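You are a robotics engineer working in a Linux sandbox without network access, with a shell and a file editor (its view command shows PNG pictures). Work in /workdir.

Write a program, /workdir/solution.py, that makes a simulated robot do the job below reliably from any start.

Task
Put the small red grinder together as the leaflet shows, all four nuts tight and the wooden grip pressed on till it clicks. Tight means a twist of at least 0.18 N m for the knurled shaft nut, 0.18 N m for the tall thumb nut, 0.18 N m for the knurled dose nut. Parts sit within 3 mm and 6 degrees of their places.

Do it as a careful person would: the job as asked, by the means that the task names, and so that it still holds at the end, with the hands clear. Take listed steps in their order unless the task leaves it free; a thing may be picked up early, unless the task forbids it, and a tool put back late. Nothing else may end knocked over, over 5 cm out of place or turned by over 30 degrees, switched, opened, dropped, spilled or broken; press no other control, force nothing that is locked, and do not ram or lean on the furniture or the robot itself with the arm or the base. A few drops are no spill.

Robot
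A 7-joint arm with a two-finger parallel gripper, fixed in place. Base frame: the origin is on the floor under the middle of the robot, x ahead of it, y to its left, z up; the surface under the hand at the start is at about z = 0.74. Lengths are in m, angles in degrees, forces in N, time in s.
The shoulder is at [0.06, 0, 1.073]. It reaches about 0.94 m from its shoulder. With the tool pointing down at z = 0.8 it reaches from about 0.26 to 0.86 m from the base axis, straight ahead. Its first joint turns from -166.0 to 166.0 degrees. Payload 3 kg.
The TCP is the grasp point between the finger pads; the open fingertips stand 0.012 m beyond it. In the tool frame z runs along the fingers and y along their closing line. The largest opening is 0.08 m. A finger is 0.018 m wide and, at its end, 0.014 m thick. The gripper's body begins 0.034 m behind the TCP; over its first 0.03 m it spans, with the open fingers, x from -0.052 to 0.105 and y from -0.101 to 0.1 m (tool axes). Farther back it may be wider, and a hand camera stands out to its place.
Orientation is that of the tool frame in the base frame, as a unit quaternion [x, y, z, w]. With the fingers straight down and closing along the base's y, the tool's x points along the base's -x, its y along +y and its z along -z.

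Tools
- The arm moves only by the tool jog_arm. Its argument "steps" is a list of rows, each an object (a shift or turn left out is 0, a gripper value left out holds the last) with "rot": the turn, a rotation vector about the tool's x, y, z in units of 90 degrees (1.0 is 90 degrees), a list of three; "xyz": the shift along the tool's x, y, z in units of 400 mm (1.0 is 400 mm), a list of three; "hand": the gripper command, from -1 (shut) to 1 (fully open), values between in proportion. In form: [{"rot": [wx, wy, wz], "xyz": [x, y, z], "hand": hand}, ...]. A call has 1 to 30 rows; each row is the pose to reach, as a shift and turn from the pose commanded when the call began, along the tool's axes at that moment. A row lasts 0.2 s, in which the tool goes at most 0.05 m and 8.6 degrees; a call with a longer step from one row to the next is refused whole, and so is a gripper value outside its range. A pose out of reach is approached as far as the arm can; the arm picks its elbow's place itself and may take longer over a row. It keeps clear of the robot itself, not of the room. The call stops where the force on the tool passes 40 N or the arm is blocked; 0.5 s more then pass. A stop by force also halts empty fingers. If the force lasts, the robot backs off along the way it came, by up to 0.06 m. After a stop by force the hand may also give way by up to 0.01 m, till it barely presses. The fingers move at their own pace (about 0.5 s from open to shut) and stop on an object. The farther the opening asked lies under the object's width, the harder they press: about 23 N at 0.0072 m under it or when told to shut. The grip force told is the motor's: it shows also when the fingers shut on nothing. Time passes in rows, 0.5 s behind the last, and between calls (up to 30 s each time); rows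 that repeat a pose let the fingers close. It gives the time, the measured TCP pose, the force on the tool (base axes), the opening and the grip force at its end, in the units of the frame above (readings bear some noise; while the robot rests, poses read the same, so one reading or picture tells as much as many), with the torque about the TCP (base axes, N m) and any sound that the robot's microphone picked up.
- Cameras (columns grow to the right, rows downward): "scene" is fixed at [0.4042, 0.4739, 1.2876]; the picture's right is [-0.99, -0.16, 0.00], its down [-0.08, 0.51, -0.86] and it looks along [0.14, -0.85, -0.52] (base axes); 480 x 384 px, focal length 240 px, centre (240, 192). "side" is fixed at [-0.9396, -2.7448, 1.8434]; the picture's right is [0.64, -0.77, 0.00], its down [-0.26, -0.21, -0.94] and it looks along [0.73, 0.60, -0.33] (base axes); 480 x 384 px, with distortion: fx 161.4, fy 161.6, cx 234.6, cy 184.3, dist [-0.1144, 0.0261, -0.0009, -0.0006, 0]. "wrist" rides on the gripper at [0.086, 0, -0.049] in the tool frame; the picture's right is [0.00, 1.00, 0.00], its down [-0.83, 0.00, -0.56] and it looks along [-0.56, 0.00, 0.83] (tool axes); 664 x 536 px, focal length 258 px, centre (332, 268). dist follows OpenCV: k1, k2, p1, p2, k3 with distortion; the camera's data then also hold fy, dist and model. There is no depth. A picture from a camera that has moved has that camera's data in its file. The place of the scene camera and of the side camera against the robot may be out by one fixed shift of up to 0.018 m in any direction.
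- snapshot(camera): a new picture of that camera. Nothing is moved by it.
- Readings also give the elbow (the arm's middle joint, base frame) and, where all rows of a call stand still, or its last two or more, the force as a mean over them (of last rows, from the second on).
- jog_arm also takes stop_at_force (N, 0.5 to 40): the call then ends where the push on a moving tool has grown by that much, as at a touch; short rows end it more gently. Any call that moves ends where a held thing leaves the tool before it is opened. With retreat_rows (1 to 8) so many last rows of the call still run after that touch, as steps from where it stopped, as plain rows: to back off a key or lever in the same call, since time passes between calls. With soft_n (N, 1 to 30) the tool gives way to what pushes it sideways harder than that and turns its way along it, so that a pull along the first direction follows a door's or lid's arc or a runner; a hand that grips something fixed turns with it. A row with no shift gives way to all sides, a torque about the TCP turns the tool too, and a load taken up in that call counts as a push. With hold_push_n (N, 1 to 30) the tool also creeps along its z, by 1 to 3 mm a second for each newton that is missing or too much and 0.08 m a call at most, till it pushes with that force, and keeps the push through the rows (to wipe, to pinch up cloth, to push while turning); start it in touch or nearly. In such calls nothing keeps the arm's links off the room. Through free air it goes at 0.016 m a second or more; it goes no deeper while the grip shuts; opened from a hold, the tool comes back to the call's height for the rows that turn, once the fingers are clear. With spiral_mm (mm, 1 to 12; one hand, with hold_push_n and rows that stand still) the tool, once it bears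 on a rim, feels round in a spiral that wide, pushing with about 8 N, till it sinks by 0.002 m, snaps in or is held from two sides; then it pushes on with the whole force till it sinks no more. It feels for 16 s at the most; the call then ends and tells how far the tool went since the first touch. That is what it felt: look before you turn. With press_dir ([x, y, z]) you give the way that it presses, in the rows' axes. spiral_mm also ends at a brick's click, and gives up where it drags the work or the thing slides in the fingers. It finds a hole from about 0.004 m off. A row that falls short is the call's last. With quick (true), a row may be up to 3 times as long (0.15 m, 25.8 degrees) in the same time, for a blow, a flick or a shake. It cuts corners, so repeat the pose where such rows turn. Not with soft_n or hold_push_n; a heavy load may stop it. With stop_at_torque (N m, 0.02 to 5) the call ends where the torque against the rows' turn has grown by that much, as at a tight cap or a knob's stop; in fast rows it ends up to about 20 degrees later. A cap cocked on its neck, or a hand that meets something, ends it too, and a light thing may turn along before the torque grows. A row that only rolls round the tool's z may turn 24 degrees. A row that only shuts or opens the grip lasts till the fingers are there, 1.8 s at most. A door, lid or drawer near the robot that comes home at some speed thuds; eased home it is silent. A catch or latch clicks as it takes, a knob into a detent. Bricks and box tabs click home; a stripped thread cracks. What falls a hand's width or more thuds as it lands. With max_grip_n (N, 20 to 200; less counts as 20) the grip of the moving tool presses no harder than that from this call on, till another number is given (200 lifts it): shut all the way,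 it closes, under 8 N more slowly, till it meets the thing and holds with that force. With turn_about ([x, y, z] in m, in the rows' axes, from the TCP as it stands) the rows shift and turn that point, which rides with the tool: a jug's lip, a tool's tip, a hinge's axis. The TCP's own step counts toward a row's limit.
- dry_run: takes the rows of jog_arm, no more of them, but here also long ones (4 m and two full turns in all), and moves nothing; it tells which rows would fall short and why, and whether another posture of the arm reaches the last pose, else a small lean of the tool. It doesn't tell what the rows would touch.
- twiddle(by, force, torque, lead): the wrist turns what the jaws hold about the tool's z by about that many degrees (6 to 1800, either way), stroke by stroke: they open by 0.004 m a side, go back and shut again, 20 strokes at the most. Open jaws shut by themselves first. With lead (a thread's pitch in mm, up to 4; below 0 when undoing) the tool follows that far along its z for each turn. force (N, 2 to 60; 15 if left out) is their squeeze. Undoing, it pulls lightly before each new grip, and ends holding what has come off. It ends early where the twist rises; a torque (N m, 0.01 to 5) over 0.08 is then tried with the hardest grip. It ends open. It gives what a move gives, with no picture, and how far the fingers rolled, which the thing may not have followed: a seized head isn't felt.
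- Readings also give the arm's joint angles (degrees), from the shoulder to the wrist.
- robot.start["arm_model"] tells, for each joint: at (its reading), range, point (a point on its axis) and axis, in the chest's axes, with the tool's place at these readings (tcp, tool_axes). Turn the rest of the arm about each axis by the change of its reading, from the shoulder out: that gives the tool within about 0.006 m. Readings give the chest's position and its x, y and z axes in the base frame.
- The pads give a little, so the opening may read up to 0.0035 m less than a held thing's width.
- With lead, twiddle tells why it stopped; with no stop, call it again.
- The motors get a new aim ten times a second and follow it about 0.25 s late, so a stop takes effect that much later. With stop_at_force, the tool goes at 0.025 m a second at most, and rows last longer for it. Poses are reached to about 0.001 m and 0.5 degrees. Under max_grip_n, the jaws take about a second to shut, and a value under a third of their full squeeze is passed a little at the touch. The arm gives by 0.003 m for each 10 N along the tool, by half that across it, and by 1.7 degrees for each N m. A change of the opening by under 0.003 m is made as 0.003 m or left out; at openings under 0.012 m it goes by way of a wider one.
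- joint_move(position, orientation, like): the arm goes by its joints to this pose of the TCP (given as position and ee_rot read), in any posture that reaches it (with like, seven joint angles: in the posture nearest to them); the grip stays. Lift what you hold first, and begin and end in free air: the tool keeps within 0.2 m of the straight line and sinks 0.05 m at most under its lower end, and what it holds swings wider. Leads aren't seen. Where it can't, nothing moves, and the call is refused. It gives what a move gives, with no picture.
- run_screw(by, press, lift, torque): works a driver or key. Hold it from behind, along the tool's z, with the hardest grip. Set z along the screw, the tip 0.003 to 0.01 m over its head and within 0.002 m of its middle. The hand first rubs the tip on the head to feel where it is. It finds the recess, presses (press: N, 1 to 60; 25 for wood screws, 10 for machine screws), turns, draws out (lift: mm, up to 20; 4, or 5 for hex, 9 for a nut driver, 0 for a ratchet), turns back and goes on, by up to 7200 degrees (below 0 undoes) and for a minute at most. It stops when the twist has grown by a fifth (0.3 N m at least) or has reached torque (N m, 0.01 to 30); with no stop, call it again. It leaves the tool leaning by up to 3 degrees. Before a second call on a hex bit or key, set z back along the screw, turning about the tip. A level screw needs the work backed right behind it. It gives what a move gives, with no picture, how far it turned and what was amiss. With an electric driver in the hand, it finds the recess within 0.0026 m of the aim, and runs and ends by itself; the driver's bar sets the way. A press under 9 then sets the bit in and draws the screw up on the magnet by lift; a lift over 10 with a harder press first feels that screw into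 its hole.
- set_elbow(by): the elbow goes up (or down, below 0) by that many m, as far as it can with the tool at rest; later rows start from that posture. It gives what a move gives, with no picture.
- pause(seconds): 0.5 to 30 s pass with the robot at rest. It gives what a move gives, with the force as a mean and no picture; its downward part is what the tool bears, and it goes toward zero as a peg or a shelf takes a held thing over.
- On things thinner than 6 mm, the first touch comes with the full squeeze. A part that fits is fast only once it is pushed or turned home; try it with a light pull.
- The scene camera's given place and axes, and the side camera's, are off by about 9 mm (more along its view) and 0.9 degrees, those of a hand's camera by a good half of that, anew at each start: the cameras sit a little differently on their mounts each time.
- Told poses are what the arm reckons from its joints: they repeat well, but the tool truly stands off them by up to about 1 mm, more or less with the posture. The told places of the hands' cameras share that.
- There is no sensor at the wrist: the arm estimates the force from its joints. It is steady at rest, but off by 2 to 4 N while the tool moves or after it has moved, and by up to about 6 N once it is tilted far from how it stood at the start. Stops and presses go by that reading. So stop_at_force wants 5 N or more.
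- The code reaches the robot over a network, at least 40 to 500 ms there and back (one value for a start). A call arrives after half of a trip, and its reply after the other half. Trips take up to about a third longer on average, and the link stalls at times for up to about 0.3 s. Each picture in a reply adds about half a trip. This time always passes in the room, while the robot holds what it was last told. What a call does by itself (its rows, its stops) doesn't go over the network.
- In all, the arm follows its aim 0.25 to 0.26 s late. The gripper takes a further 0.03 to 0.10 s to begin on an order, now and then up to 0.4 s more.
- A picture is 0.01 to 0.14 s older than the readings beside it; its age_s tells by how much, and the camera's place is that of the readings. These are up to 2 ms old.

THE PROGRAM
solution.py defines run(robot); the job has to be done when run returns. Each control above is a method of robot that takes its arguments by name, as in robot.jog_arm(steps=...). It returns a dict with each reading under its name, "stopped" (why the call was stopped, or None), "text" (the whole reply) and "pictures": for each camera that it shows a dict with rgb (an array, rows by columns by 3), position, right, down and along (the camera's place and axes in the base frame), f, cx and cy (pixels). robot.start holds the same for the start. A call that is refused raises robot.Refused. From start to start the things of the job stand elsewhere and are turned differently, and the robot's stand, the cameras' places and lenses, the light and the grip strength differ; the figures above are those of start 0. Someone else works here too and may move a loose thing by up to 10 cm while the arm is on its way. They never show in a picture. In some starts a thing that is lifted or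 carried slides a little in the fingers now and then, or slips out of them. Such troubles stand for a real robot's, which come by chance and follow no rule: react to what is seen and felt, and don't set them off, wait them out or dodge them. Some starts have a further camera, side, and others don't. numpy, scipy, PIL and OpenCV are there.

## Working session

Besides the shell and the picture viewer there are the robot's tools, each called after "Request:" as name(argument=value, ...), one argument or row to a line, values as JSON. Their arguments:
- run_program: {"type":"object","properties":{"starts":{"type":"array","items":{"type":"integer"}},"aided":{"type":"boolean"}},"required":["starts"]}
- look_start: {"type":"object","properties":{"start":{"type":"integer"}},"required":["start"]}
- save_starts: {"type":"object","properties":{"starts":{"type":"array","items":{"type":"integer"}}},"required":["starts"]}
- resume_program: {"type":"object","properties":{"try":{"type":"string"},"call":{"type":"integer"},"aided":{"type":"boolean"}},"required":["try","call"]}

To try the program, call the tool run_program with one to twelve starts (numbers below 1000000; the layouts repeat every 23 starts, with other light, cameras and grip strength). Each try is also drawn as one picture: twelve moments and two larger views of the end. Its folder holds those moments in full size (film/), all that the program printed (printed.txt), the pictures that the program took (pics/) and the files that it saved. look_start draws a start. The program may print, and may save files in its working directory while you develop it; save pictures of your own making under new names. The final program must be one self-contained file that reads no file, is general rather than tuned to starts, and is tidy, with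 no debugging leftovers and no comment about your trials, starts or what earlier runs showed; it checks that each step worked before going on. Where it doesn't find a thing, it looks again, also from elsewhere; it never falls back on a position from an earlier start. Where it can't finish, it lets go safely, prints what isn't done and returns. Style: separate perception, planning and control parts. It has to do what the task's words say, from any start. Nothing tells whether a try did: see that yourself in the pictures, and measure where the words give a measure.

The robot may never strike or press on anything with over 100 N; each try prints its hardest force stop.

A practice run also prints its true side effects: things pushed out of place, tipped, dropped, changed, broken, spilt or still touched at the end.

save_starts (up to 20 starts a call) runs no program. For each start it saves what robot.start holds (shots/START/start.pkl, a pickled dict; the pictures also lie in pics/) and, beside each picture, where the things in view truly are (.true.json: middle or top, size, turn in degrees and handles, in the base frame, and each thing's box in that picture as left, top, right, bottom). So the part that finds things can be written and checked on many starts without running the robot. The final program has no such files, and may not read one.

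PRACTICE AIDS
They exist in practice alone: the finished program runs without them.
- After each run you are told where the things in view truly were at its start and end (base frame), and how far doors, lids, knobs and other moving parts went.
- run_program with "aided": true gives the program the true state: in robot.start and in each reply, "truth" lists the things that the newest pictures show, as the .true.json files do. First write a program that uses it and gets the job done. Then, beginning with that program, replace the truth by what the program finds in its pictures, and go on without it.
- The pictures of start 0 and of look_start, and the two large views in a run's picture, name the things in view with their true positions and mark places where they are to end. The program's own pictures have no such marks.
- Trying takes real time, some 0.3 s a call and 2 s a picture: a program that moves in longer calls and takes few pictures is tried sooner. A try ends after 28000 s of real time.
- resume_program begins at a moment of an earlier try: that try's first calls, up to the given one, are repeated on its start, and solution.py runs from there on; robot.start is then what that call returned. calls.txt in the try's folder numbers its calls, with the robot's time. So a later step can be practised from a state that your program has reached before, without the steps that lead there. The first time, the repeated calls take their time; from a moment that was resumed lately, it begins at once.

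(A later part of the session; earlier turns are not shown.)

```bash
cd /workdir && cat src/c_view.py src/d_find.py
```

```text
# ======================================================================================
# Perception
# ======================================================================================

class Mount:
    """Where the wrist camera sits: as told against the tool, and how far the truth is from that."""

    def __init__(self):
        self.samples = []
        self.told = np.eye(4)
        self.error = np.eye(4)

    def note(self, tool, camera):
        self.samples.append(inverse(tool) @ camera)
        stack = np.array(self.samples)
        self.told = frame(np.median(stack[:, :3, 3], axis=0), Rotation.from_matrix(stack[:, :3, :3]).mean().as_matrix())

    @property
    def true(self):
        return self.told @ self.error


class View:
    """One picture of the wrist camera."""

    def __init__(self, picture, tool, opening, mount):
        self.focal = float(picture["f"])
        self.centre = np.array([picture["cx"], picture["cy"]]) - 0.5
        self.lens = np.array([[self.focal, 0, self.centre[0]], [0, self.focal, self.centre[1]], Z])
        self.rgb = np.ascontiguousarray(picture["rgb"], np.uint8)
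        if picture.get("dist") is not None:
            lens = self.lens @ np.diag([1, picture.get("fy", self.focal) / self.focal, 1])
            self.rgb = cv2.undistort(self.rgb, lens, np.array(picture["dist"], float), None, self.lens)
        left, _, right = np.linalg.svd(np.c_[picture["right"], picture["down"], picture["along"]])
        self.told = frame(picture["position"], left @ right)
        self.opening = opening
        self.mount = mount
        self.tints = {}
        self.masks = {}
        mount.note(tool, self.told)

    @property
    def camera(self):
        return self.told @ self.mount.error

    @property
    def tool(self):
        return self.told @ inverse(self.mount.told)

    def tones(self):
        """The picture on a scale on which grain is about even from dark to light."""
        return cv2.GaussianBlur(np.sqrt(self.rgb.astype(np.float32) + 8), (0, 0), 0.6)

    def grain(self):
        return grain_field(self.tones)

    def from_tool(self):
        """The same picture with the tool's frame for the world."""
        view = copy.copy(self)
        view.told, view.masks = self.mount.told, {}
        return view

    def pixels(self, in_camera):
        return self.focal * in_camera[..., :2] / np.maximum(in_camera[..., 2:], 1e-3) + self.centre

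    def project(self, points):
        return self.pixels(apply(inverse(self.camera), points))

    def paint(self, canvas, shape, pose):
        """Fills the shape's silhouette on the canvas."""
        for solid in shape.solids:
            points = apply(inverse(self.camera) @ pose, solid.hull())
            if points[:, 2].max() > 0.01:
                hull = cv2.convexHull(np.clip(self.pixels(points[points[:, 2] > 0.01]), -4000, 4000).astype(np.float32))
                cv2.fillConvexPoly(canvas, np.round(hull * 8).astype(np.int32), 1, shift=3)
        return canvas

    def clear(self):
        """The pixels that the hand does not cover."""
        in_sight = Shape(HAND.solids[0], *finger_blocks(self.opening, self.opening))
        hand = self.paint(np.zeros(self.rgb.shape[:2], np.uint8), in_sight, self.tool)
        reach = 5 if self.mount.error[:3, 3].any() else 51
        clear = 1 - cv2.dilate(hand, np.ones((reach, reach), np.uint8))
        clear[:3], clear[-3:], clear[:, :3], clear[:, -3:] = 0, 0, 0, 0
        return clear

    def shows(self, pixels):
        return sample(self.clear, pixels, cv2.INTER_NEAREST) > 0

    def uncovered(self, screens):
        """The pixels that neither the hand nor the given (shape, pose) pairs cover."""
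        free = self.clear.copy()
        for shape, pose in screens:
            key = shape, pose.tobytes()
            if key not in self.masks:
                self.masks[key] = np.packbits(self.paint(np.zeros_like(free), shape, pose), axis=1)
            free &= ~np.unpackbits(self.masks[key], axis=1, count=free.shape[1])
        return free

    def tint(self, name, body):
        """How well each pixel has the named colour (0 to 255), judged against that of the table's top."""
        if name not in self.tints:
            logs = np.log(cv2.GaussianBlur(self.rgb.astype(np.float32), (0, 0), 0.7) + 8)
            mix = np.float32([[0, 1, 0], [1, -1, 0], [0, -1, 1]])
            cells = np.mgrid[TOP_LOW[0] + 0.1:TOP_HIGH[0]:0.01, TOP_LOW[1]:TOP_HIGH[1]:0.01, 0:1].reshape(3, -1).T
            pixels = self.project(apply(body, cells))
            pixels = pixels[sample(self.uncovered([(BODY.shape, body)]), pixels, cv2.INTER_NEAREST) > 0]
            table = np.median((sample(logs, pixels) if len(pixels) else logs[0]) @ mix.T, axis=0)
            middle, width = np.float32(TINTS[name])
            off = cv2.transform(logs, np.c_[mix, -table - middle] / width[:, None])
            off = cv2.transform(off * off, np.ones((1, 3)))
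            self.tints[name] = (255 / (1 + off * off * off)).astype(np.uint8)
        return self.tints[name]


def sample(image, pixels, interpolation=cv2.INTER_LINEAR):
    """The image at the given pixel places; 0 outside it."""
    pixels = np.clip(pixels, -9999, 9999).astype(np.float32)
    if pixels.size == 0:
        return np.zeros(pixels.shape[:-1] + image.shape[2:], image.dtype)
    grid = pixels if pixels.ndim == 3 else pixels.reshape(1, -1, 2)
    return cv2.remap(image, grid, None, interpolation).reshape(pixels.shape[:-1] + image.shape[2:])


def screened(points, eye, screens):
    """Which points the (shape, pose) pairs hide from the eye."""
    hidden = np.zeros(len(points), bool)
    for shape, pose in screens:
        local = inverse(pose)
        hidden |= shape.hides(apply(local, points), apply(local, eye))
    return hidden


def visible_outline(view, shape, pose, screens=(), spacing=3.0):
    """The shape's visible edge points in the camera's frame, with their pixels and picture normals."""
    placed = inverse(view.camera) @ pose
    distance = np.linalg.norm(apply(placed, shape.middle))
    points, ways = shape.outline(inverse(placed)[:3, 3], spacing * distance / view.focal)
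    in_camera = apply(placed, points)
    pixels = view.pixels(in_camera)
    ways = view.pixels(apply(placed, points + ways * 1e-4)) - pixels
    keep = view.shows(pixels) & (in_camera[:, 2] > 0.02)
    keep[keep] = ~screened(apply(pose, points[keep]), view.camera[:3, 3], screens)
    return in_camera[keep], pixels[keep], unit(np.c_[-ways[:, 1], ways[:, 0]])[keep]


def edge_offsets(view, pixels, normals, reach):
    """How far along the normals the picture's edges lie from the pixels, and how much to trust each."""
    ticks = np.arange(-reach - 1, reach + 1.01, 0.25)
    across = pixels[:, None] + ticks[:, None] * normals[:, None]
    along = np.c_[-normals[:, 1], normals[:, 0]][:, None]
    profile = sum(sample(view.tones, across + side * along, cv2.INTER_CUBIC) for side in (-1, 0, 1)) / 3
    slope = np.linalg.norm(profile[:, 4:] - profile[:, :-4], axis=2)
    ticks = ticks[3:-3]
    before, here, after = slope[:, :-2], slope[:, 1:-1], slope[:, 2:]
    merit = np.where((here >= before) & (here > after), np.minimum(here, 3), 0) * np.exp(-(ticks / reach) ** 2)
    best = np.arange(len(pixels)), merit.argmax(axis=1)
    bend = before[best] - 2 * here[best] + after[best] - 1e-9
    offsets = ticks[best[1]] + 0.25 * np.clip(0.5 * (before[best] - after[best]) / bend, -1, 1)
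    return offsets, np.clip((here[best] - 0.2) / 0.6, 0, 1) * (merit[best] > 0)


def fit(shape, pose, views, spread, reaches=(4, 2.5, 1.5), screens=(), axes=(np.eye(3),) * 2, mount_spread=None):
    """Moves the pose till the shape's edges lie on those of the views.

    spread is the doubt about the three shifts and three turns along the two sets of axes; 0 holds one fast.
    With mount_spread the camera's mount is fitted as well.
    """
    spread = np.r_[spread, np.zeros(6) if mount_spread is None else mount_spread]
    moved = np.zeros(12)
    for reach in reaches:
        slopes, offsets, trust = [], [], []
        for view in views:
            points, pixels, normals = visible_outline(view, shape, pose, screens)
            if not len(points):
                continue
            pull = view.focal / points[:, 2:] * np.c_[normals, -(normals * points[:, :2]).sum(axis=1) / points[:, 2]]
            world_pull = pull @ view.camera[:3, :3].T
            lever = apply(view.camera, points) - pose[:3, 3]
            slopes.append(np.c_[world_pull @ axes[0], np.cross(lever, world_pull) @ axes[1], -pull, -np.cross(points, pull)])
            offset, weight = edge_offsets(view, pixels, normals, reach)
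            offsets.append(offset)
            trust.append(weight)
        if not slopes:
            break
        slopes, offsets, trust = np.vstack(slopes) * spread, np.concatenate(offsets), np.concatenate(trust)
        step = np.zeros(12)
        for width in (0.8, 0.6, 0.45, 0.3, 0.25, 0.25):
            weighted = slopes.T * trust / (1 + ((offsets - slopes @ step) / (width * reach)) ** 2)
            step = np.linalg.solve(weighted @ slopes + np.eye(12), weighted @ offsets - moved)
        moved += step
        step *= spread
        pose = nudged(pose, np.r_[axes[0] @ step[:3], axes[1] @ step[3:6]])
        if mount_spread is not None:
            views[0].mount.error = views[0].mount.error @ frame(step[6:9], turn(step[9:]))
    return pose


def grain_field(tones):
    """Edge directions as doubled-angle vectors whose length saturates with contrast."""
    dx, dy = cv2.Sobel(tones, cv2.CV_32F, 1, 0, scale=0.125), cv2.Sobel(tones, cv2.CV_32F, 0, 1, scale=0.125)
    add = np.ones((1, 3), np.float32)
    xx, yy, xy = cv2.transform(dx * dx, add), cv2.transform(dy * dy, add), cv2.transform(dx * dy, add)
    return np.dstack([xx - yy, 2 * xy]) / (xx + yy + 0.3 ** 2)[..., None]


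def doubled(normals):
    return np.stack([normals[..., 0] ** 2 - normals[..., 1] ** 2, 2 * normals[..., 0] * normals[..., 1]], axis=-1)


class Chart:
    """A level grid of cells, onto which pictures are laid flat."""

    def __init__(self, pose, low, high, cell):
        self.pose = pose @ frame((low[0], low[1], 0))
        self.cell = cell
        self.size = tuple(int((top - bottom) / cell) + 1 for bottom, top in zip(low, high))

    def place(self, column, row):
        return apply(self.pose, np.stack([column, row, 0 * row], axis=-1) * self.cell)

    def window(self, middle, reach):
        """The part of the chart about a point, and the slices of its cells."""
        middle = apply(inverse(self.pose), middle)[:2]
        low = np.clip((middle - reach) // self.cell, 0, np.array(self.size) - 8).astype(int)
        high = np.clip((middle + reach) // self.cell, low + 8, self.size).astype(int)
        return (Chart(self.pose, low * self.cell, (high - 0.5) * self.cell, self.cell),
                (slice(low[1], high[1]), slice(low[0], high[0])))

    def lay(self, view, image, height):
        """The image as it would lie on the plane at that height over the chart."""
        placed = inverse(view.camera) @ shifted(self.pose, height * Z)
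        plane = np.c_[placed[:3, :2] * self.cell, placed[:3, 3]]
        flat = cv2.warpPerspective(image, view.lens @ plane, self.size, flags=cv2.INTER_LINEAR | cv2.WARP_INVERSE_MAP)
        flat[plane[2, 0] * np.arange(self.size[0]) + plane[2, 1] * np.arange(self.size[1])[:, None] < -plane[2, 2]] = 0
        return flat

    def ring_score(self, view, radius, height):
        """For each cell, how much of a circle of that radius and height shows around it."""
        grain = grain_field(self.lay(view, view.tones, height)) * self.lay(view, view.clear, height)[..., None]
        reach = int(radius / self.cell) + 3
        rows, columns = np.mgrid[-reach:reach + 1, -reach:reach + 1]
        band = np.exp(-(np.hypot(rows, columns) - radius / self.cell) ** 2)
        kernel = band / band.sum() * np.exp(2j * np.arctan2(rows, columns))
        return sum(cv2.filter2D(layer, -1, np.float32(weights), borderType=cv2.BORDER_CONSTANT)
                   for layer, weights in zip(cv2.split(grain), (kernel.real, kernel.imag)))

    def peaks(self, score, count, apart):
        """The places of the best scores that lie so far apart and come near the very best."""
        score, least = score.copy(), 0.35 * score.max()
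        for _ in range(count):
            _, best, _, (column, row) = cv2.minMaxLoc(score)
            if best <= least:
                return
            cv2.circle(score, (column, row), int(apart / self.cell), -9, -1)
            yield self.place(column, row)


def support(shape, pose, view, screens=(), spacing=3.0):
    """How well the picture bears out each visible edge point of the shape, from -1 to 1."""
    _, pixels, normals = visible_outline(view, shape, pose, screens, spacing)
    return (sample(view.grain, pixels) * doubled(normals)).sum(axis=1)


def find_body(view):
    """The grinder's pose, if the view shows its round top and the doser beside it."""
    chart = Chart(frame(TABLE * Z), (-0.4, -0.9), (0.9, 0.9), 2 * MM)
    best, found = 0.4, None
    for place in chart.peaks(chart.ring_score(view, 66.8 * MM, 145 * MM), 4, 20 * MM):
        guesses = np.array([frame(place, turn(Z * yaw * DEG)) for yaw in range(0, 360, 3)])
        scores = sweep(BODY.shape, guesses, [view], 6 * MM)
        pose = fit(BODY.shape, guesses[scores.argmax()], [view], np.r_[6 * MM, 6 * MM, 5 * MM, 0, 0, 3 * DEG],
                   (5, 4, 3, 2, 1.5))
        edges = support(BODY.shape, pose, view)
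        if edges.sum() / (len(edges) + 60) > best:
            best, found = edges.sum() / (len(edges) + 60), pose
    return found


def find_easels(body, views):
    """The two easels behind the grinder: the leaflet's faces it, the other is seen from behind."""
    found = []
    for place, yaw in (((-200, 340, 0), 0), ((-420, -120, 0), 180)):
        pose = body @ frame(np.array(place) * MM, turn(Z * yaw * DEG))
        for shift, count, swing in ((9 * MM, 8, 2 * DEG), (3 * MM, 4, 0.5 * DEG)):
            guesses = neighbours(pose, shift, count, np.arange(-6, 7) * swing)
            pose = guesses[sweep(EASEL.shape, guesses, views, shift, [(BODY.shape, body)]).argmax()]
        found.append(Thing(EASEL, pose))
    return found


def neighbours(pose, step, count, yaws):
    """The pose shifted over a level grid and turned about the upright through its origin."""
    ticks = np.arange(-count, count + 1) * step
    poses = np.array([frame(pose[:3, 3], turn(Z * yaw) @ pose[:3, :3]) for yaw in yaws]).repeat(len(ticks) ** 2, axis=0)
    poses[:, :2, 3] += np.tile(list(itertools.product(ticks, ticks)), (len(yaws), 1))
    return poses


def sweep(shape, poses, views, blur, screens=(), eye=10 * Z):
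    """How well the views bear out the shape's outline, as it shows from the eye, at each of many like poses."""
    middle = poses[len(poses) // 2]
    points, ways = shape.outline(apply(inverse(middle), eye), max(shape.span / 8, 2.5 * MM))
    points, ways = np.float32(np.c_[points, np.ones(len(points))].T), np.float32(ways.T)
    scores = np.zeros(len(poses))
    for view in views:
        onto = np.float32(view.lens @ (inverse(view.camera) @ poses)[:, :3])
        u, v, depth = (onto @ points).transpose(1, 0, 2)
        du, dv, deeper = (onto[..., :3] @ ways).transpose(1, 0, 2)
        u, v = u / np.maximum(depth, 1e-3), v / np.maximum(depth, 1e-3)
        du, dv = du - u * deeper, dv - v * deeper
        distance = np.linalg.norm(apply(middle, shape.middle) - view.camera[:3, 3])
        grain = cv2.GaussianBlur(view.grain * view.uncovered(screens)[..., None], (0, 0),
                                 0.5 * blur * view.focal / distance)
        grain = sample(grain, np.dstack([u, v]))
        match = (grain[..., 0] * (dv * dv - du * du) - grain[..., 1] * 2 * du * dv) / (du * du + dv * dv + 1e-9)
        scores += (match * (depth > 0)).mean(axis=1)
    return scores


class Search:
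    """Looks for things on a part of the table in a set of views."""

    def __init__(self, body, views, low=TOP_LOW, high=TOP_HIGH):
        self.body = body
        self.views = views
        self.chart = Chart(body, low, high, 1.6 * MM)

    def promise(self, kind, rest, known):
        """For each cell, how much it looks like the place of such a thing at that rest."""
        masks = [(thing.shape, thing.pose) for thing in known
                 if thing.kind.tint == kind.tint or thing.shape.high[2] > 40 * MM]
        height = apply(rest, kind.shape.middle)[2]
        first, second = np.zeros((2,) + self.chart.size[::-1], np.float32)
        for view in self.views:
            chart, cells = self.chart.window(view.camera[:3, 3] + 0.2 * view.camera[:3, 2], 0.27)
            tint = chart.lay(view, view.tint(kind.tint, self.body) * view.uncovered(masks), height) / np.float32(255)
            score = blurred(tint, 0.45 * kind.shape.span / chart.cell)
            rings = [chart.ring_score(view, radius, z) for radius, z in top_circles(kind, rest) if score.max() > 0.1]
            if rings:
                score *= 0.15 + np.mean(rings, axis=0)
            second[cells] = np.maximum(second[cells], np.minimum(first[cells], score))
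            first[cells] = np.maximum(first[cells], score)
        return first + second

    def best_views(self, shape, pose, screens):
        """The views that show the most of the shape, and from the nearest."""
        points = apply(pose, shape.skin(shape.span / 2))
        merits = []
        for view in self.views:
            seen = view.shows(view.project(points))
            seen[seen] = ~screened(points[seen], view.camera[:3, 3], screens)
            merits.append(seen.mean() ** 3 / np.linalg.norm(view.camera[:3, 3] - points.mean(axis=0)) ** 2)
        return [self.views[index] for index in np.argsort(merits)[::-1][:3] if merits[index] > 0.3 * max(merits) > 0]

    def examine(self, kind, rest, place, known):
        """Fits the thing about a place; gives its score and pose."""
        shape = kind.shape
        screens = [(thing.shape, thing.pose) for thing in known if thing.shape.high[2] > 25 * MM]
        views = self.best_views(shape, frame(place) @ rest, screens)
        if not views:
            return 0.0, None
        lying = abs(rest[2, 2]) < 0.7
        folds = 1 if lying else kind.folds
        step = max(shape.span / 14, 1.5 * MM) * (1.4 if lying else 1)
        yaws = np.arange(0, 360 / folds, 10 if lying else 6) * DEG if folds else [0]
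        beneath = [thing.shape.solids[0].bounds()[1][2] for thing in known if thing.shape.high[2] < 25 * MM
                   and thing.shape.distance(apply(inverse(thing.pose), place + MM * Z)) < 6 * MM]
        guesses = np.vstack([neighbours(frame(place + lift * Z), step, 4, yaws) @ rest
                             for lift in [0] + [share * max(beneath) for share in (0.5, 1) if beneath]])
        pose = guesses[sweep(shape, guesses, views, step).argmax()]
        pose = settle(kind, pose, views, screens, step, (3, 2.5, 2, 1.5))
        if any(overlap(shape, pose, thing) > 0.4 for thing in known):
            return 0.0, None
        return likeness(kind, pose, views, self.body, screens), pose

    def find(self, kind, known, tilts):
        """The score and pose of the best match of that kind apart from the known things."""
        best = 0.0, None
        for tilt in tilts:
            rest = kind.resting(tilt)
            for place in self.chart.peaks(self.promise(kind, rest, known), 4, 0.7 * kind.shape.span):
                match = self.examine(kind, rest, place, known)
                best = max(best, match, key=lambda entry: entry[0])
                if match[0] > 0.7:
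                    break
        return best


def settle(kind, pose, views, screens, doubt, reaches):
    """Fits a thing that rests on the table; one that rolls may lie at any slope."""
    lying = abs(pose[2, 2]) < 0.7
    spread = np.r_[doubt, doubt, (3 if kind.rolls else 0.7) * MM, (6 if lying else 0.7) * DEG,
                   (0 if lying else 0.7) * DEG, (5 if lying or kind.folds else 0) * DEG]
    return fit(kind.shape, pose, views, spread, reaches, screens, [turn(Z * (heading(pose[:3, 2]) + np.pi / 2))] * 2)


def blurred(image, width):
    shrink = max(1, int(width / 4))
    small = cv2.resize(image, None, fx=1 / shrink, fy=1 / shrink, interpolation=cv2.INTER_AREA)
    return cv2.resize(cv2.GaussianBlur(small, (0, 0), width / shrink, borderType=cv2.BORDER_CONSTANT), image.shape[::-1])


def top_circles(kind, rest):
    """The radii and heights of the level circles that show from above at that rest."""
    if abs(rest[2, 2]) < 0.9:
        return []
    end = int(rest[2, 2] > 0)
    circles = [(radii[end], solid.z[end]) for solid in kind.shape.solids
               if isinstance(solid, Round) and not solid.at.any() and "bt"[end] in solid.rims
               for radii in (solid.radius, solid.bore) if radii[end] > 0]
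    return [(radius, apply(rest, z * Z)[2]) for radius, z in circles]


def overlap(shape, pose, thing):
    """The share of the shape's surface that lies within the thing or on its surface."""
    if np.linalg.norm(apply(pose, shape.middle) - thing.middle) > shape.span + thing.shape.span:
        return 0.0
    return np.mean(thing.shape.distance(apply(inverse(thing.pose) @ pose, shape.skin(shape.span / 5))) < 0.7 * MM)


def likeness(kind, pose, views, body, screens=()):
    """How well edges, colour and texture in the views bear out such a thing at that pose; about 1 at best."""
    edges, inside, outside, texture = [], [], [], []
    for view in views:
        edges.append(support(kind.shape, pose, view, screens))
        tint = view.tint(kind.tint, body) / np.float32(255)
        silhouette = view.paint(np.zeros_like(view.clear), kind.shape, pose)
        free = view.uncovered(screens) > 0
        inside.append(tint[(silhouette > 0) & free])
        outside.append(tint[(cv2.dilate(silhouette, np.ones((7, 7))) > silhouette) & free])
        lines = np.zeros_like(silhouette)
        lines[tuple(np.round(visible_outline(view, kind.shape, pose, (), 1.0)[1]).astype(int).T[::-1])] = 1
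        texture.append(np.linalg.norm(view.grain[(silhouette > cv2.dilate(lines, np.ones((3, 3)))) & free], axis=1))
    edge, inside, outside, texture = (np.concatenate(values).sum() / (len(np.concatenate(values)) + 5)
                                      for values in (edges, inside, outside, texture))
    score = edge * (1 + 0.5 * (inside - outside)) * min(1.0, inside / 0.45)
    return score * np.interp(texture, *kind.texture)
```

```bash
cd /workdir && cat src/d_know.py src/e_chain.py src/g_arm.py
```

```text
class Group:
    """Things that are fitted to the pictures as one, given in the frame of the first."""

    def __init__(self, things):
        self.members = [(thing.shape, inverse(things[0].pose) @ thing.pose) for thing in things]
        self.middle = apply(inverse(things[0].pose), things[-1].middle)

    def outline(self, eye, step):
        found = []
        for member in self.members:
            shape, pose = member
            points, ways = shape.outline(apply(inverse(pose), eye), step)
            points = apply(pose, points)
            seen = ~screened(points, eye, [other for other in self.members if other is not member])
            found.append((points[seen], ways[seen] @ pose[:3, :3].T))
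        return tuple(map(np.vstack, zip(*found)))


def mean_support(shape, pose, views, screens=()):
    edges = np.concatenate([support(shape, pose, view, screens) for view in views])
    return edges.sum() / (len(edges) + 10)


class Imprint:
    """A shape's outline as one picture shows it, which is followed more surely than that of the drawing."""

    def __init__(self, shape, pose, view):
        self.middle, self.span = shape.middle, shape.span
        points, pixels, normals = visible_outline(view, shape, pose, spacing=2)
        shifts = edge_offsets(view, pixels, normals, 2.5)[0][:, None] * normals
        shown = (sample(view.grain, pixels + shifts) * doubled(normals)).sum(axis=1) > 0.4
        points[:, :2] += shifts * points[:, 2:] / view.focal
        back = inverse(pose) @ view.camera
        self.edges = apply(back, points[shown]), (normals[shown, ::-1] * [1, -1]) @ back[:3, :2].T

    def outline(self, eye, step):
        return self.edges


class Load(Thing):
    """A thing in the fingers, with its pose in the tool's frame. It is first seen just as it has been gripped."""

    def __init__(self, kind, pose, view):
        super().__init__(kind, pose)
        view = view.from_tool()
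        ray = unit((self.middle - view.camera[:3, 3]) * [1, 0, 1])
        self.move(fit(self.shape, pose, [view], np.r_[0.15 * MM, 0.4 * MM, MM, [0.2 * DEG] * 3], (4, 3, 2.5, 2),
                      axes=(np.array([ray, Y, np.cross(ray, Y)]).T, np.eye(3))))
        self.imprint = Imprint(self.shape, self.pose, view)
        self.opening = view.opening

    def track(self, view):
        """Follows it if it has slid along the pads or swung between them; gives how well it shows."""
        views, pad = [view.from_tool()], frame(PAD_MIDDLE * Z)
        ticks = np.arange(-7, 8) * 1.5 * MM
        slid = np.array([pad @ frame((x, 0, z), turn(Y * swing * DEG)) @ inverse(pad) @ self.pose
                         for swing in range(-30, 31, 3) for x in ticks for z in ticks])
        scores = sweep(self.imprint, slid, views, 1.2 * MM) - np.linalg.norm(slid - self.pose, axis=(1, 2)) / 10
        spread = np.r_[1.5 * MM, 0.3 * MM, 1.5 * MM, 0.5 * DEG, 1.5 * DEG, 0.5 * DEG]
        best = mean_support(self.imprint, self.pose, views) + 0.1, self.pose
        for guess in (self.pose, slid[scores.argmax()]):
            pose = fit(self.imprint, guess, views, spread, (4, 3, 2.5, 2, 1.5))
            best = max(best, (mean_support(self.imprint, pose, views), pose), key=lambda entry: entry[0])
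        self.move(best[1])
        return best[0]


class Bench:
    """What is known of the things on the table."""

    def __init__(self, body):
        self.body = Thing(BODY, body)
        self.things = [self.body]
        self.surveyed = False
        self.fitted = []
        self.missing = list(INVENTORY)
        self.decoys = []

    def loose(self, kind):
        return [thing for thing in self.things if thing.loose and thing.kind is kind]

    def screens(self, thing=None):
        return [(other.shape, other.pose) for other in self.things if other is not thing and other.high[2] > TABLE + 25 * MM]

    def calibrate(self, views):
        """Finds how the camera sits on the hand, and with that the grinder's pose, from views all round it."""
        pose = frame(np.r_[self.body.pose[:2, 3], TABLE], self.body.pose[:3, :3])
        self.body.move(fit(BODY.shape, pose, views, np.r_[8 * MM, 8 * MM, 0, 0, 0, 2 * DEG], (10, 8, 6, 4, 3, 2, 1.5, 1.2),
                           mount_spread=np.r_[[5 * MM] * 3, [0.5 * DEG] * 3]))
        return mean_support(BODY.shape, self.body.pose, views)

    def search(self, views, least, about=None):
        """Looks for the missing things, all over the table or about a point."""
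        low, high = TOP_LOW, TOP_HIGH
        if about is not None:
            middle = apply(inverse(self.body.pose), about)[:2]
            low, high = np.clip([middle - 0.2, middle + 0.2], TOP_LOW, TOP_HIGH)
        search = Search(self.body.pose, views, low, high)
        for kind in sorted(self.missing, key=INVENTORY.index):
            known = self.things + [decoy for decoy in self.decoys if decoy.kind is kind and least < 0.5]
            score, pose = search.find(kind, known, (0, 85, 180)[:1 + kind.rolls + (kind.rolls > kind.reversible)])
            if score >= least:
                self.missing.remove(kind)
                self.things.append(Thing(kind, pose, loose=bool(kind.holds)))

    def lose(self, thing):
        self.things.remove(thing)
        self.missing.append(thing.kind)
        self.decoys.append(thing)

    def confirm(self, thing, views):
        """Measures a loose thing anew; tells whether it is there, or None if the views do not show its place."""
        screens, points = self.screens(thing), thing.points()
        views = [view for view in views if np.mean(view.shows(view.project(points))
                                                   & ~screened(points, view.camera[:3, 3], screens)) > 0.6]
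        if not views:
            return None
        if thing.low[2] > TABLE + 14 * MM and BODY.shape.distance(apply(inverse(self.body.pose), thing.middle)) < 0.12:
            return self.inspect(thing, views, 0)
        pose = settle(thing.kind, thing.pose, views, screens, 2 * MM, (5, 4, 3, 2, 1.5))
        if likeness(thing.kind, pose, views, self.body.pose, screens) < 0.3:
            return False
        thing.move(pose)
        return True

    def review(self, views, about):
        """Checks the loose things near a point and follows those that have moved; tells whether none has."""
        near = [thing for thing in self.things if thing.loose and np.linalg.norm(thing.middle - about) < 0.16 + thing.shape.span]
        gone = [thing for thing in near if self.confirm(thing, views) is False]
        for thing in gone:
            self.lose(thing)
        if gone:
            self.search(views, 0.5, about)
        return not gone

    def sighted_body(self, views, screens):
        """The grinder's pose as these views show it, which takes up the arm's small errors in this posture."""
        return fit(Group([self.body] + self.fitted), self.body.pose, views, np.r_[[MM] * 3, [0.15 * DEG] * 3],
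                   (4, 3, 2, 1.5), screens)

    def inspect(self, part, views, rise):
        """Measures a part that should be on the grinder, or up to so far above; tells whether it shows there."""
        kind = part.kind
        seen = self.sighted_body(views, [(part.shape, part.pose)]) @ inverse(self.body.pose)
        screens = [(thing.shape, seen @ thing.pose) for thing in [self.body] + self.fitted
                   if thing.kind is not GLASS and thing is not part]
        spread = np.r_[1.5 * MM, 1.5 * MM, 1.5 * MM, 2 * DEG, 2 * DEG, 4 * DEG * bool(kind.folds)]
        found = []
        for lift in np.arange(0, rise + 5 * MM, 5 * MM):
            pose = fit(part.shape, shifted(seen @ part.pose, lift * Z), views, spread, (6, 5, 4, 3, 2, 1.5), screens)
            found.append((mean_support(part.shape, pose, views, screens), pose))
            if found[-1][0] > 0.5:
                break
        score, pose = max(found, key=lambda entry: entry[0])
        part.move(inverse(seen) @ pose)
        return score > 0.33


# ======================================================================================
# Planning
# ======================================================================================

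class Chain:
    """The arm's kinematics, for many postures at once."""

    def __init__(self, start):
        model = start["arm_model"]
        chest = frame(start["chest position"], np.array(start["chest axes"], float).T)
        self.rest = np.radians(model["at"])
        self.low, self.high = np.radians(model["range"]).T
        self.middle = (self.low + self.high) / 2
        self.points = apply(chest, model["point"])
        self.axes = unit(np.array(model["axis"]) @ chest[:3, :3].T)
        self.tool = chest @ frame(model["tcp"], Rotation.from_matrix(np.array(model["tool_axes"]).T).as_matrix())
        self.shoulder = self.points[1]
        self.cross = np.array([np.cross(np.eye(3), axis) for axis in self.axes])

    def forward(self, joints):
        """The tool's poses, and the joints' points and axes."""
        rotation, shift = np.tile(np.eye(3), (len(joints), 1, 1)), np.zeros((len(joints), 3))
        points, axes = [], []
        for angle, point, axis, cross in zip((joints - self.rest).T, self.points, self.axes, self.cross):
            points.append(rotation @ point + shift)
            axes.append(rotation @ axis)
            angle = angle[:, None, None]
            rotation = rotation @ (np.eye(3) + np.sin(angle) * cross + (1 - np.cos(angle)) * (cross @ cross))
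            shift = points[-1] - rotation @ point
        poses = np.tile(np.eye(4), (len(joints), 1, 1))
        poses[:, :3, :3], poses[:, :3, 3] = rotation, shift
        return poses @ self.tool, np.stack(points, axis=1), np.stack(axes, axis=1)

    def seeds(self, poses):
        """Elbow-up postures that face the poses and have about their roll."""
        wrists = poses[:, :3, 3] - 0.2 * poses[:, :3, 2] - self.shoulder
        joints = np.tile(np.radians([0.0, 25, 0, 100, 0, 70, 0]), (len(poses), 1))
        joints[:, 0] = np.arctan2(wrists[:, 1], wrists[:, 0])
        relative = self.forward(joints)[0][:, :3, :3].transpose(0, 2, 1) @ poses[:, :3, :3]
        roll = np.arctan2(relative[:, 1, 0] - relative[:, 0, 1], relative[:, 0, 0] + relative[:, 1, 1])
        joints[:, 6] = self.middle[6] + wrap(roll - self.middle[6])
        return joints

    def solve(self, poses, seeds=None):
        """Postures for the poses, and the slack (radians) that each leaves to a limit; below 0 if none."""
        joints = self.seeds(poses) if seeds is None else np.array(np.broadcast_to(seeds, (len(poses), 7)))
        low, high = self.low.copy(), self.high.copy()
        low[3], high[3] = 28 * DEG, 184 * DEG  # where the elbow cannot fold so far, the arm swings it aside
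        liked = joints.copy()
        for count in range(30):
            reached, points, axes = self.forward(joints)
            miss = np.c_[poses[:, :3, 3] - reached[:, :3, 3], 0.3 * Rotation.from_matrix(
                poses[:, :3, :3] @ reached[:, :3, :3].transpose(0, 2, 1)).as_rotvec()]
            slope = np.concatenate([np.cross(axes, reached[:, None, :3, 3] - points), 0.3 * axes], axis=2)
            drift = (liked - joints) * np.array([0, 0, 0.3, 0, 0.1, 0, 0]) * (count < 20)
            square = slope.transpose(0, 2, 1) @ slope + np.eye(6) * (2e-3 if count < 10 else 2e-5)
            wanted = miss - np.einsum("nji,nj->ni", slope, drift)
            step = drift + (slope @ np.linalg.solve(square, wanted[..., None]))[..., 0]
            step /= np.maximum(1, np.abs(step).max(axis=1, keepdims=True) / 0.4)
            joints = np.clip(joints + step, low, high)
        slack = np.minimum(joints - low, high - joints).min(axis=1)
        return joints, np.where(np.linalg.norm(miss, axis=1) < 0.3 * MM, slack, -1.0)

    def ease(self, joints, slack):
        """The slack, less what an elbow that is folded tight takes from it."""
        return np.where(slack >= 0, np.minimum(slack, 163 * DEG - joints[:, 3]), -np.inf)

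    def strain(self, joints, slack):
        """The cost of postures that are near a limit."""
        cost = (1.5 * np.maximum(0, 1 - self.ease(joints, slack) / (25 * DEG)) ** 2
                + 0.3 * joints[:, 4] ** 4 + 0.04 * (joints[:, 6] - self.middle[6]) ** 2)
        return np.where(slack > 1 * DEG, cost, np.inf)

    def links(self, joints):
        """The middles of balls, 50 mm in radius, that hold the forearm and the wrist."""
        _, points, axes = self.forward(joints)
        elbow, wrist, flange = points[:, 3], points[:, 5], points[:, 6] - 0.1 * axes[:, 6]
        forearm = [wrist - back * MM * axes[:, 4] + side * MM * axes[:, 5] for back, side in
                   ((0, -12), (0, 35), (0, 85), (55, 60), (110, 55), (160, 25), (200, 0), (250, 0), (300, 0))]
        return np.stack(forearm + [elbow, flange, (flange + wrist) / 2], axis=1)


# ======================================================================================
# Control
# ======================================================================================

class Setback(Exception):
    """Something went otherwise than planned."""


class Arm:
    """The robot's controls in terms of poses."""

    def __init__(self, robot):
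        self.robot = robot
        self.reading = robot.start
        self.aim = self.pose
        self.chain = Chain(robot.start)
        self.mount = Mount()
        self.sounds = []

    @property
    def pose(self):
        return frame(self.reading["position"], Rotation.from_quat(self.reading["ee_rot"]).as_matrix())

    @property
    def joints(self):
        """The joint angles; of the two sets for the shoulder that give this posture, the usual one."""
        joints = np.radians(self.reading["joint angles"])
        if self.flipped:
            joints[:3] = wrap(joints[0] + np.pi), -joints[1], wrap(joints[2] + np.pi)
        return joints

    @property
    def flipped(self):
        return abs(self.reading["joint angles"][2]) > 100

    @property
    def opening(self):
        return self.reading["opening"]

    def said(self, words):
        return words in self.reading["text"]

    def call(self, control, **arguments):
        try:
            self.reading = getattr(self.robot, control)(**arguments)
        except self.robot.Refused as refusal:
            raise Setback(f"{control} was refused: {refusal}") from refusal
        self.sounds += [self.reading["heard"]] if self.reading.get("heard") else []

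    def reckon(self, aim):
        """Keeps track of the commanded pose, which the readings give only with some play."""
        if self.reading["stopped"] or self.said("commanded pose is now the measured"):
            self.aim = self.pose
        else:
            self.aim = between(aim, self.pose, [0.5 * (apart(aim, self.pose)[0] < 8 * MM)])[0]

    def follow(self, legs, step=35 * MM, **guards):
        """Takes the tool through the poses of each leg, resting between legs; tells whether nothing stopped it."""
        way = [self.aim]
        for leg in legs:
            poses = np.array([way[-1], *leg])
            moves = [apart(first, second) for first, second in zip(poses, poses[1:])]
            rows = np.r_[0, np.cumsum([max(shift / step, swing / (7 * DEG)) + 1e-9 for shift, swing in moves])]
            if rows[-1] * step > 0.05 * MM:
                way += [way[-1]] * 2 * (len(way) > 1)
                for place in np.interp(np.linspace(0, rows[-1], int(rows[-1]) + 2)[1:], rows, np.arange(len(rows))):
                    index = min(int(place), len(leg) - 1)
                    way.append(between(poses[index], poses[index + 1], [place - index])[0])
        for first in range(1, len(way), 30):
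            poses = np.array(way[first:first + 30])
            rows = [{"xyz": (move[:3, 3] / 0.4).tolist(), "rot": (turn_vector(move) / (90 * DEG)).tolist()}
                    for move in inverse(self.aim) @ poses]
            self.call("jog_arm", steps=rows, **guards)
            self.reckon(poses[-1])
            if self.reading["stopped"]:
                return False
        return True

    def raise_elbow(self, joints):
        """Brings the elbow, which drifts sideways as the tool moves, back up to where that posture has it."""
        postures, slack = self.chain.solve(self.aim[None], joints)
        planned, now = self.chain.forward(np.array([postures[0], self.joints]))[1][:, 3]
        if slack[0] > 0 and np.linalg.norm(planned - now) > 60 * MM and planned[2] > now[2] + 5 * MM:
            self.call("set_elbow", by=float(planned[2] - now[2]))
            self.reckon(self.aim)

    def take_posture(self, joints):
        self.call("joint_move", position=self.reading["position"], orientation=self.reading["ee_rot"],
                  like=np.degrees(joints).tolist())
        self.aim = self.pose

    def feel(self, goal, force=6.0, step=4 * MM):
        """Moves slowly and straight toward the goal till something is in the way; tells whether it got there.

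        The force is only estimated, so a touch counts once it has been felt twice.
        """
        left = apart(self.pose, goal)[0]
        while not self.follow([[goal]], step, stop_at_force=force):
            before, left = left, apart(self.pose, goal)[0]
            if not 3 * MM < left < before - 2.5 * MM:
                break
        return apart(self.pose, goal)[0] < 2 * MM

    def search_hole(self, force):
        """Presses down and feels round in a spiral."""
        self.call("jog_arm", steps=[{}] * 3, hold_push_n=force, spiral_mm=4, press_dir=(-self.aim[2, :3]).tolist())
        self.aim = self.pose

    def twiddle(self, angle):
        """Turns a nut along its thread; tells whether it came to be tight."""
        self.call("twiddle", by=angle, force=20, torque=0.3, lead=np.sign(angle) * PITCH / MM)
        self.aim = self.pose
        return self.said("torque asked for")

    def spread(self, opening):
        self.call("jog_arm", steps=[{"hand": float(np.clip(opening / (40 * MM) - 1, -1, 1))}])

    def look(self):
        self.call("pause", seconds=0.5)
        self.reckon(self.aim)
        return View(self.robot.snapshot(camera="wrist")["pictures"]["wrist"], self.pose, self.opening, self.mount)
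```

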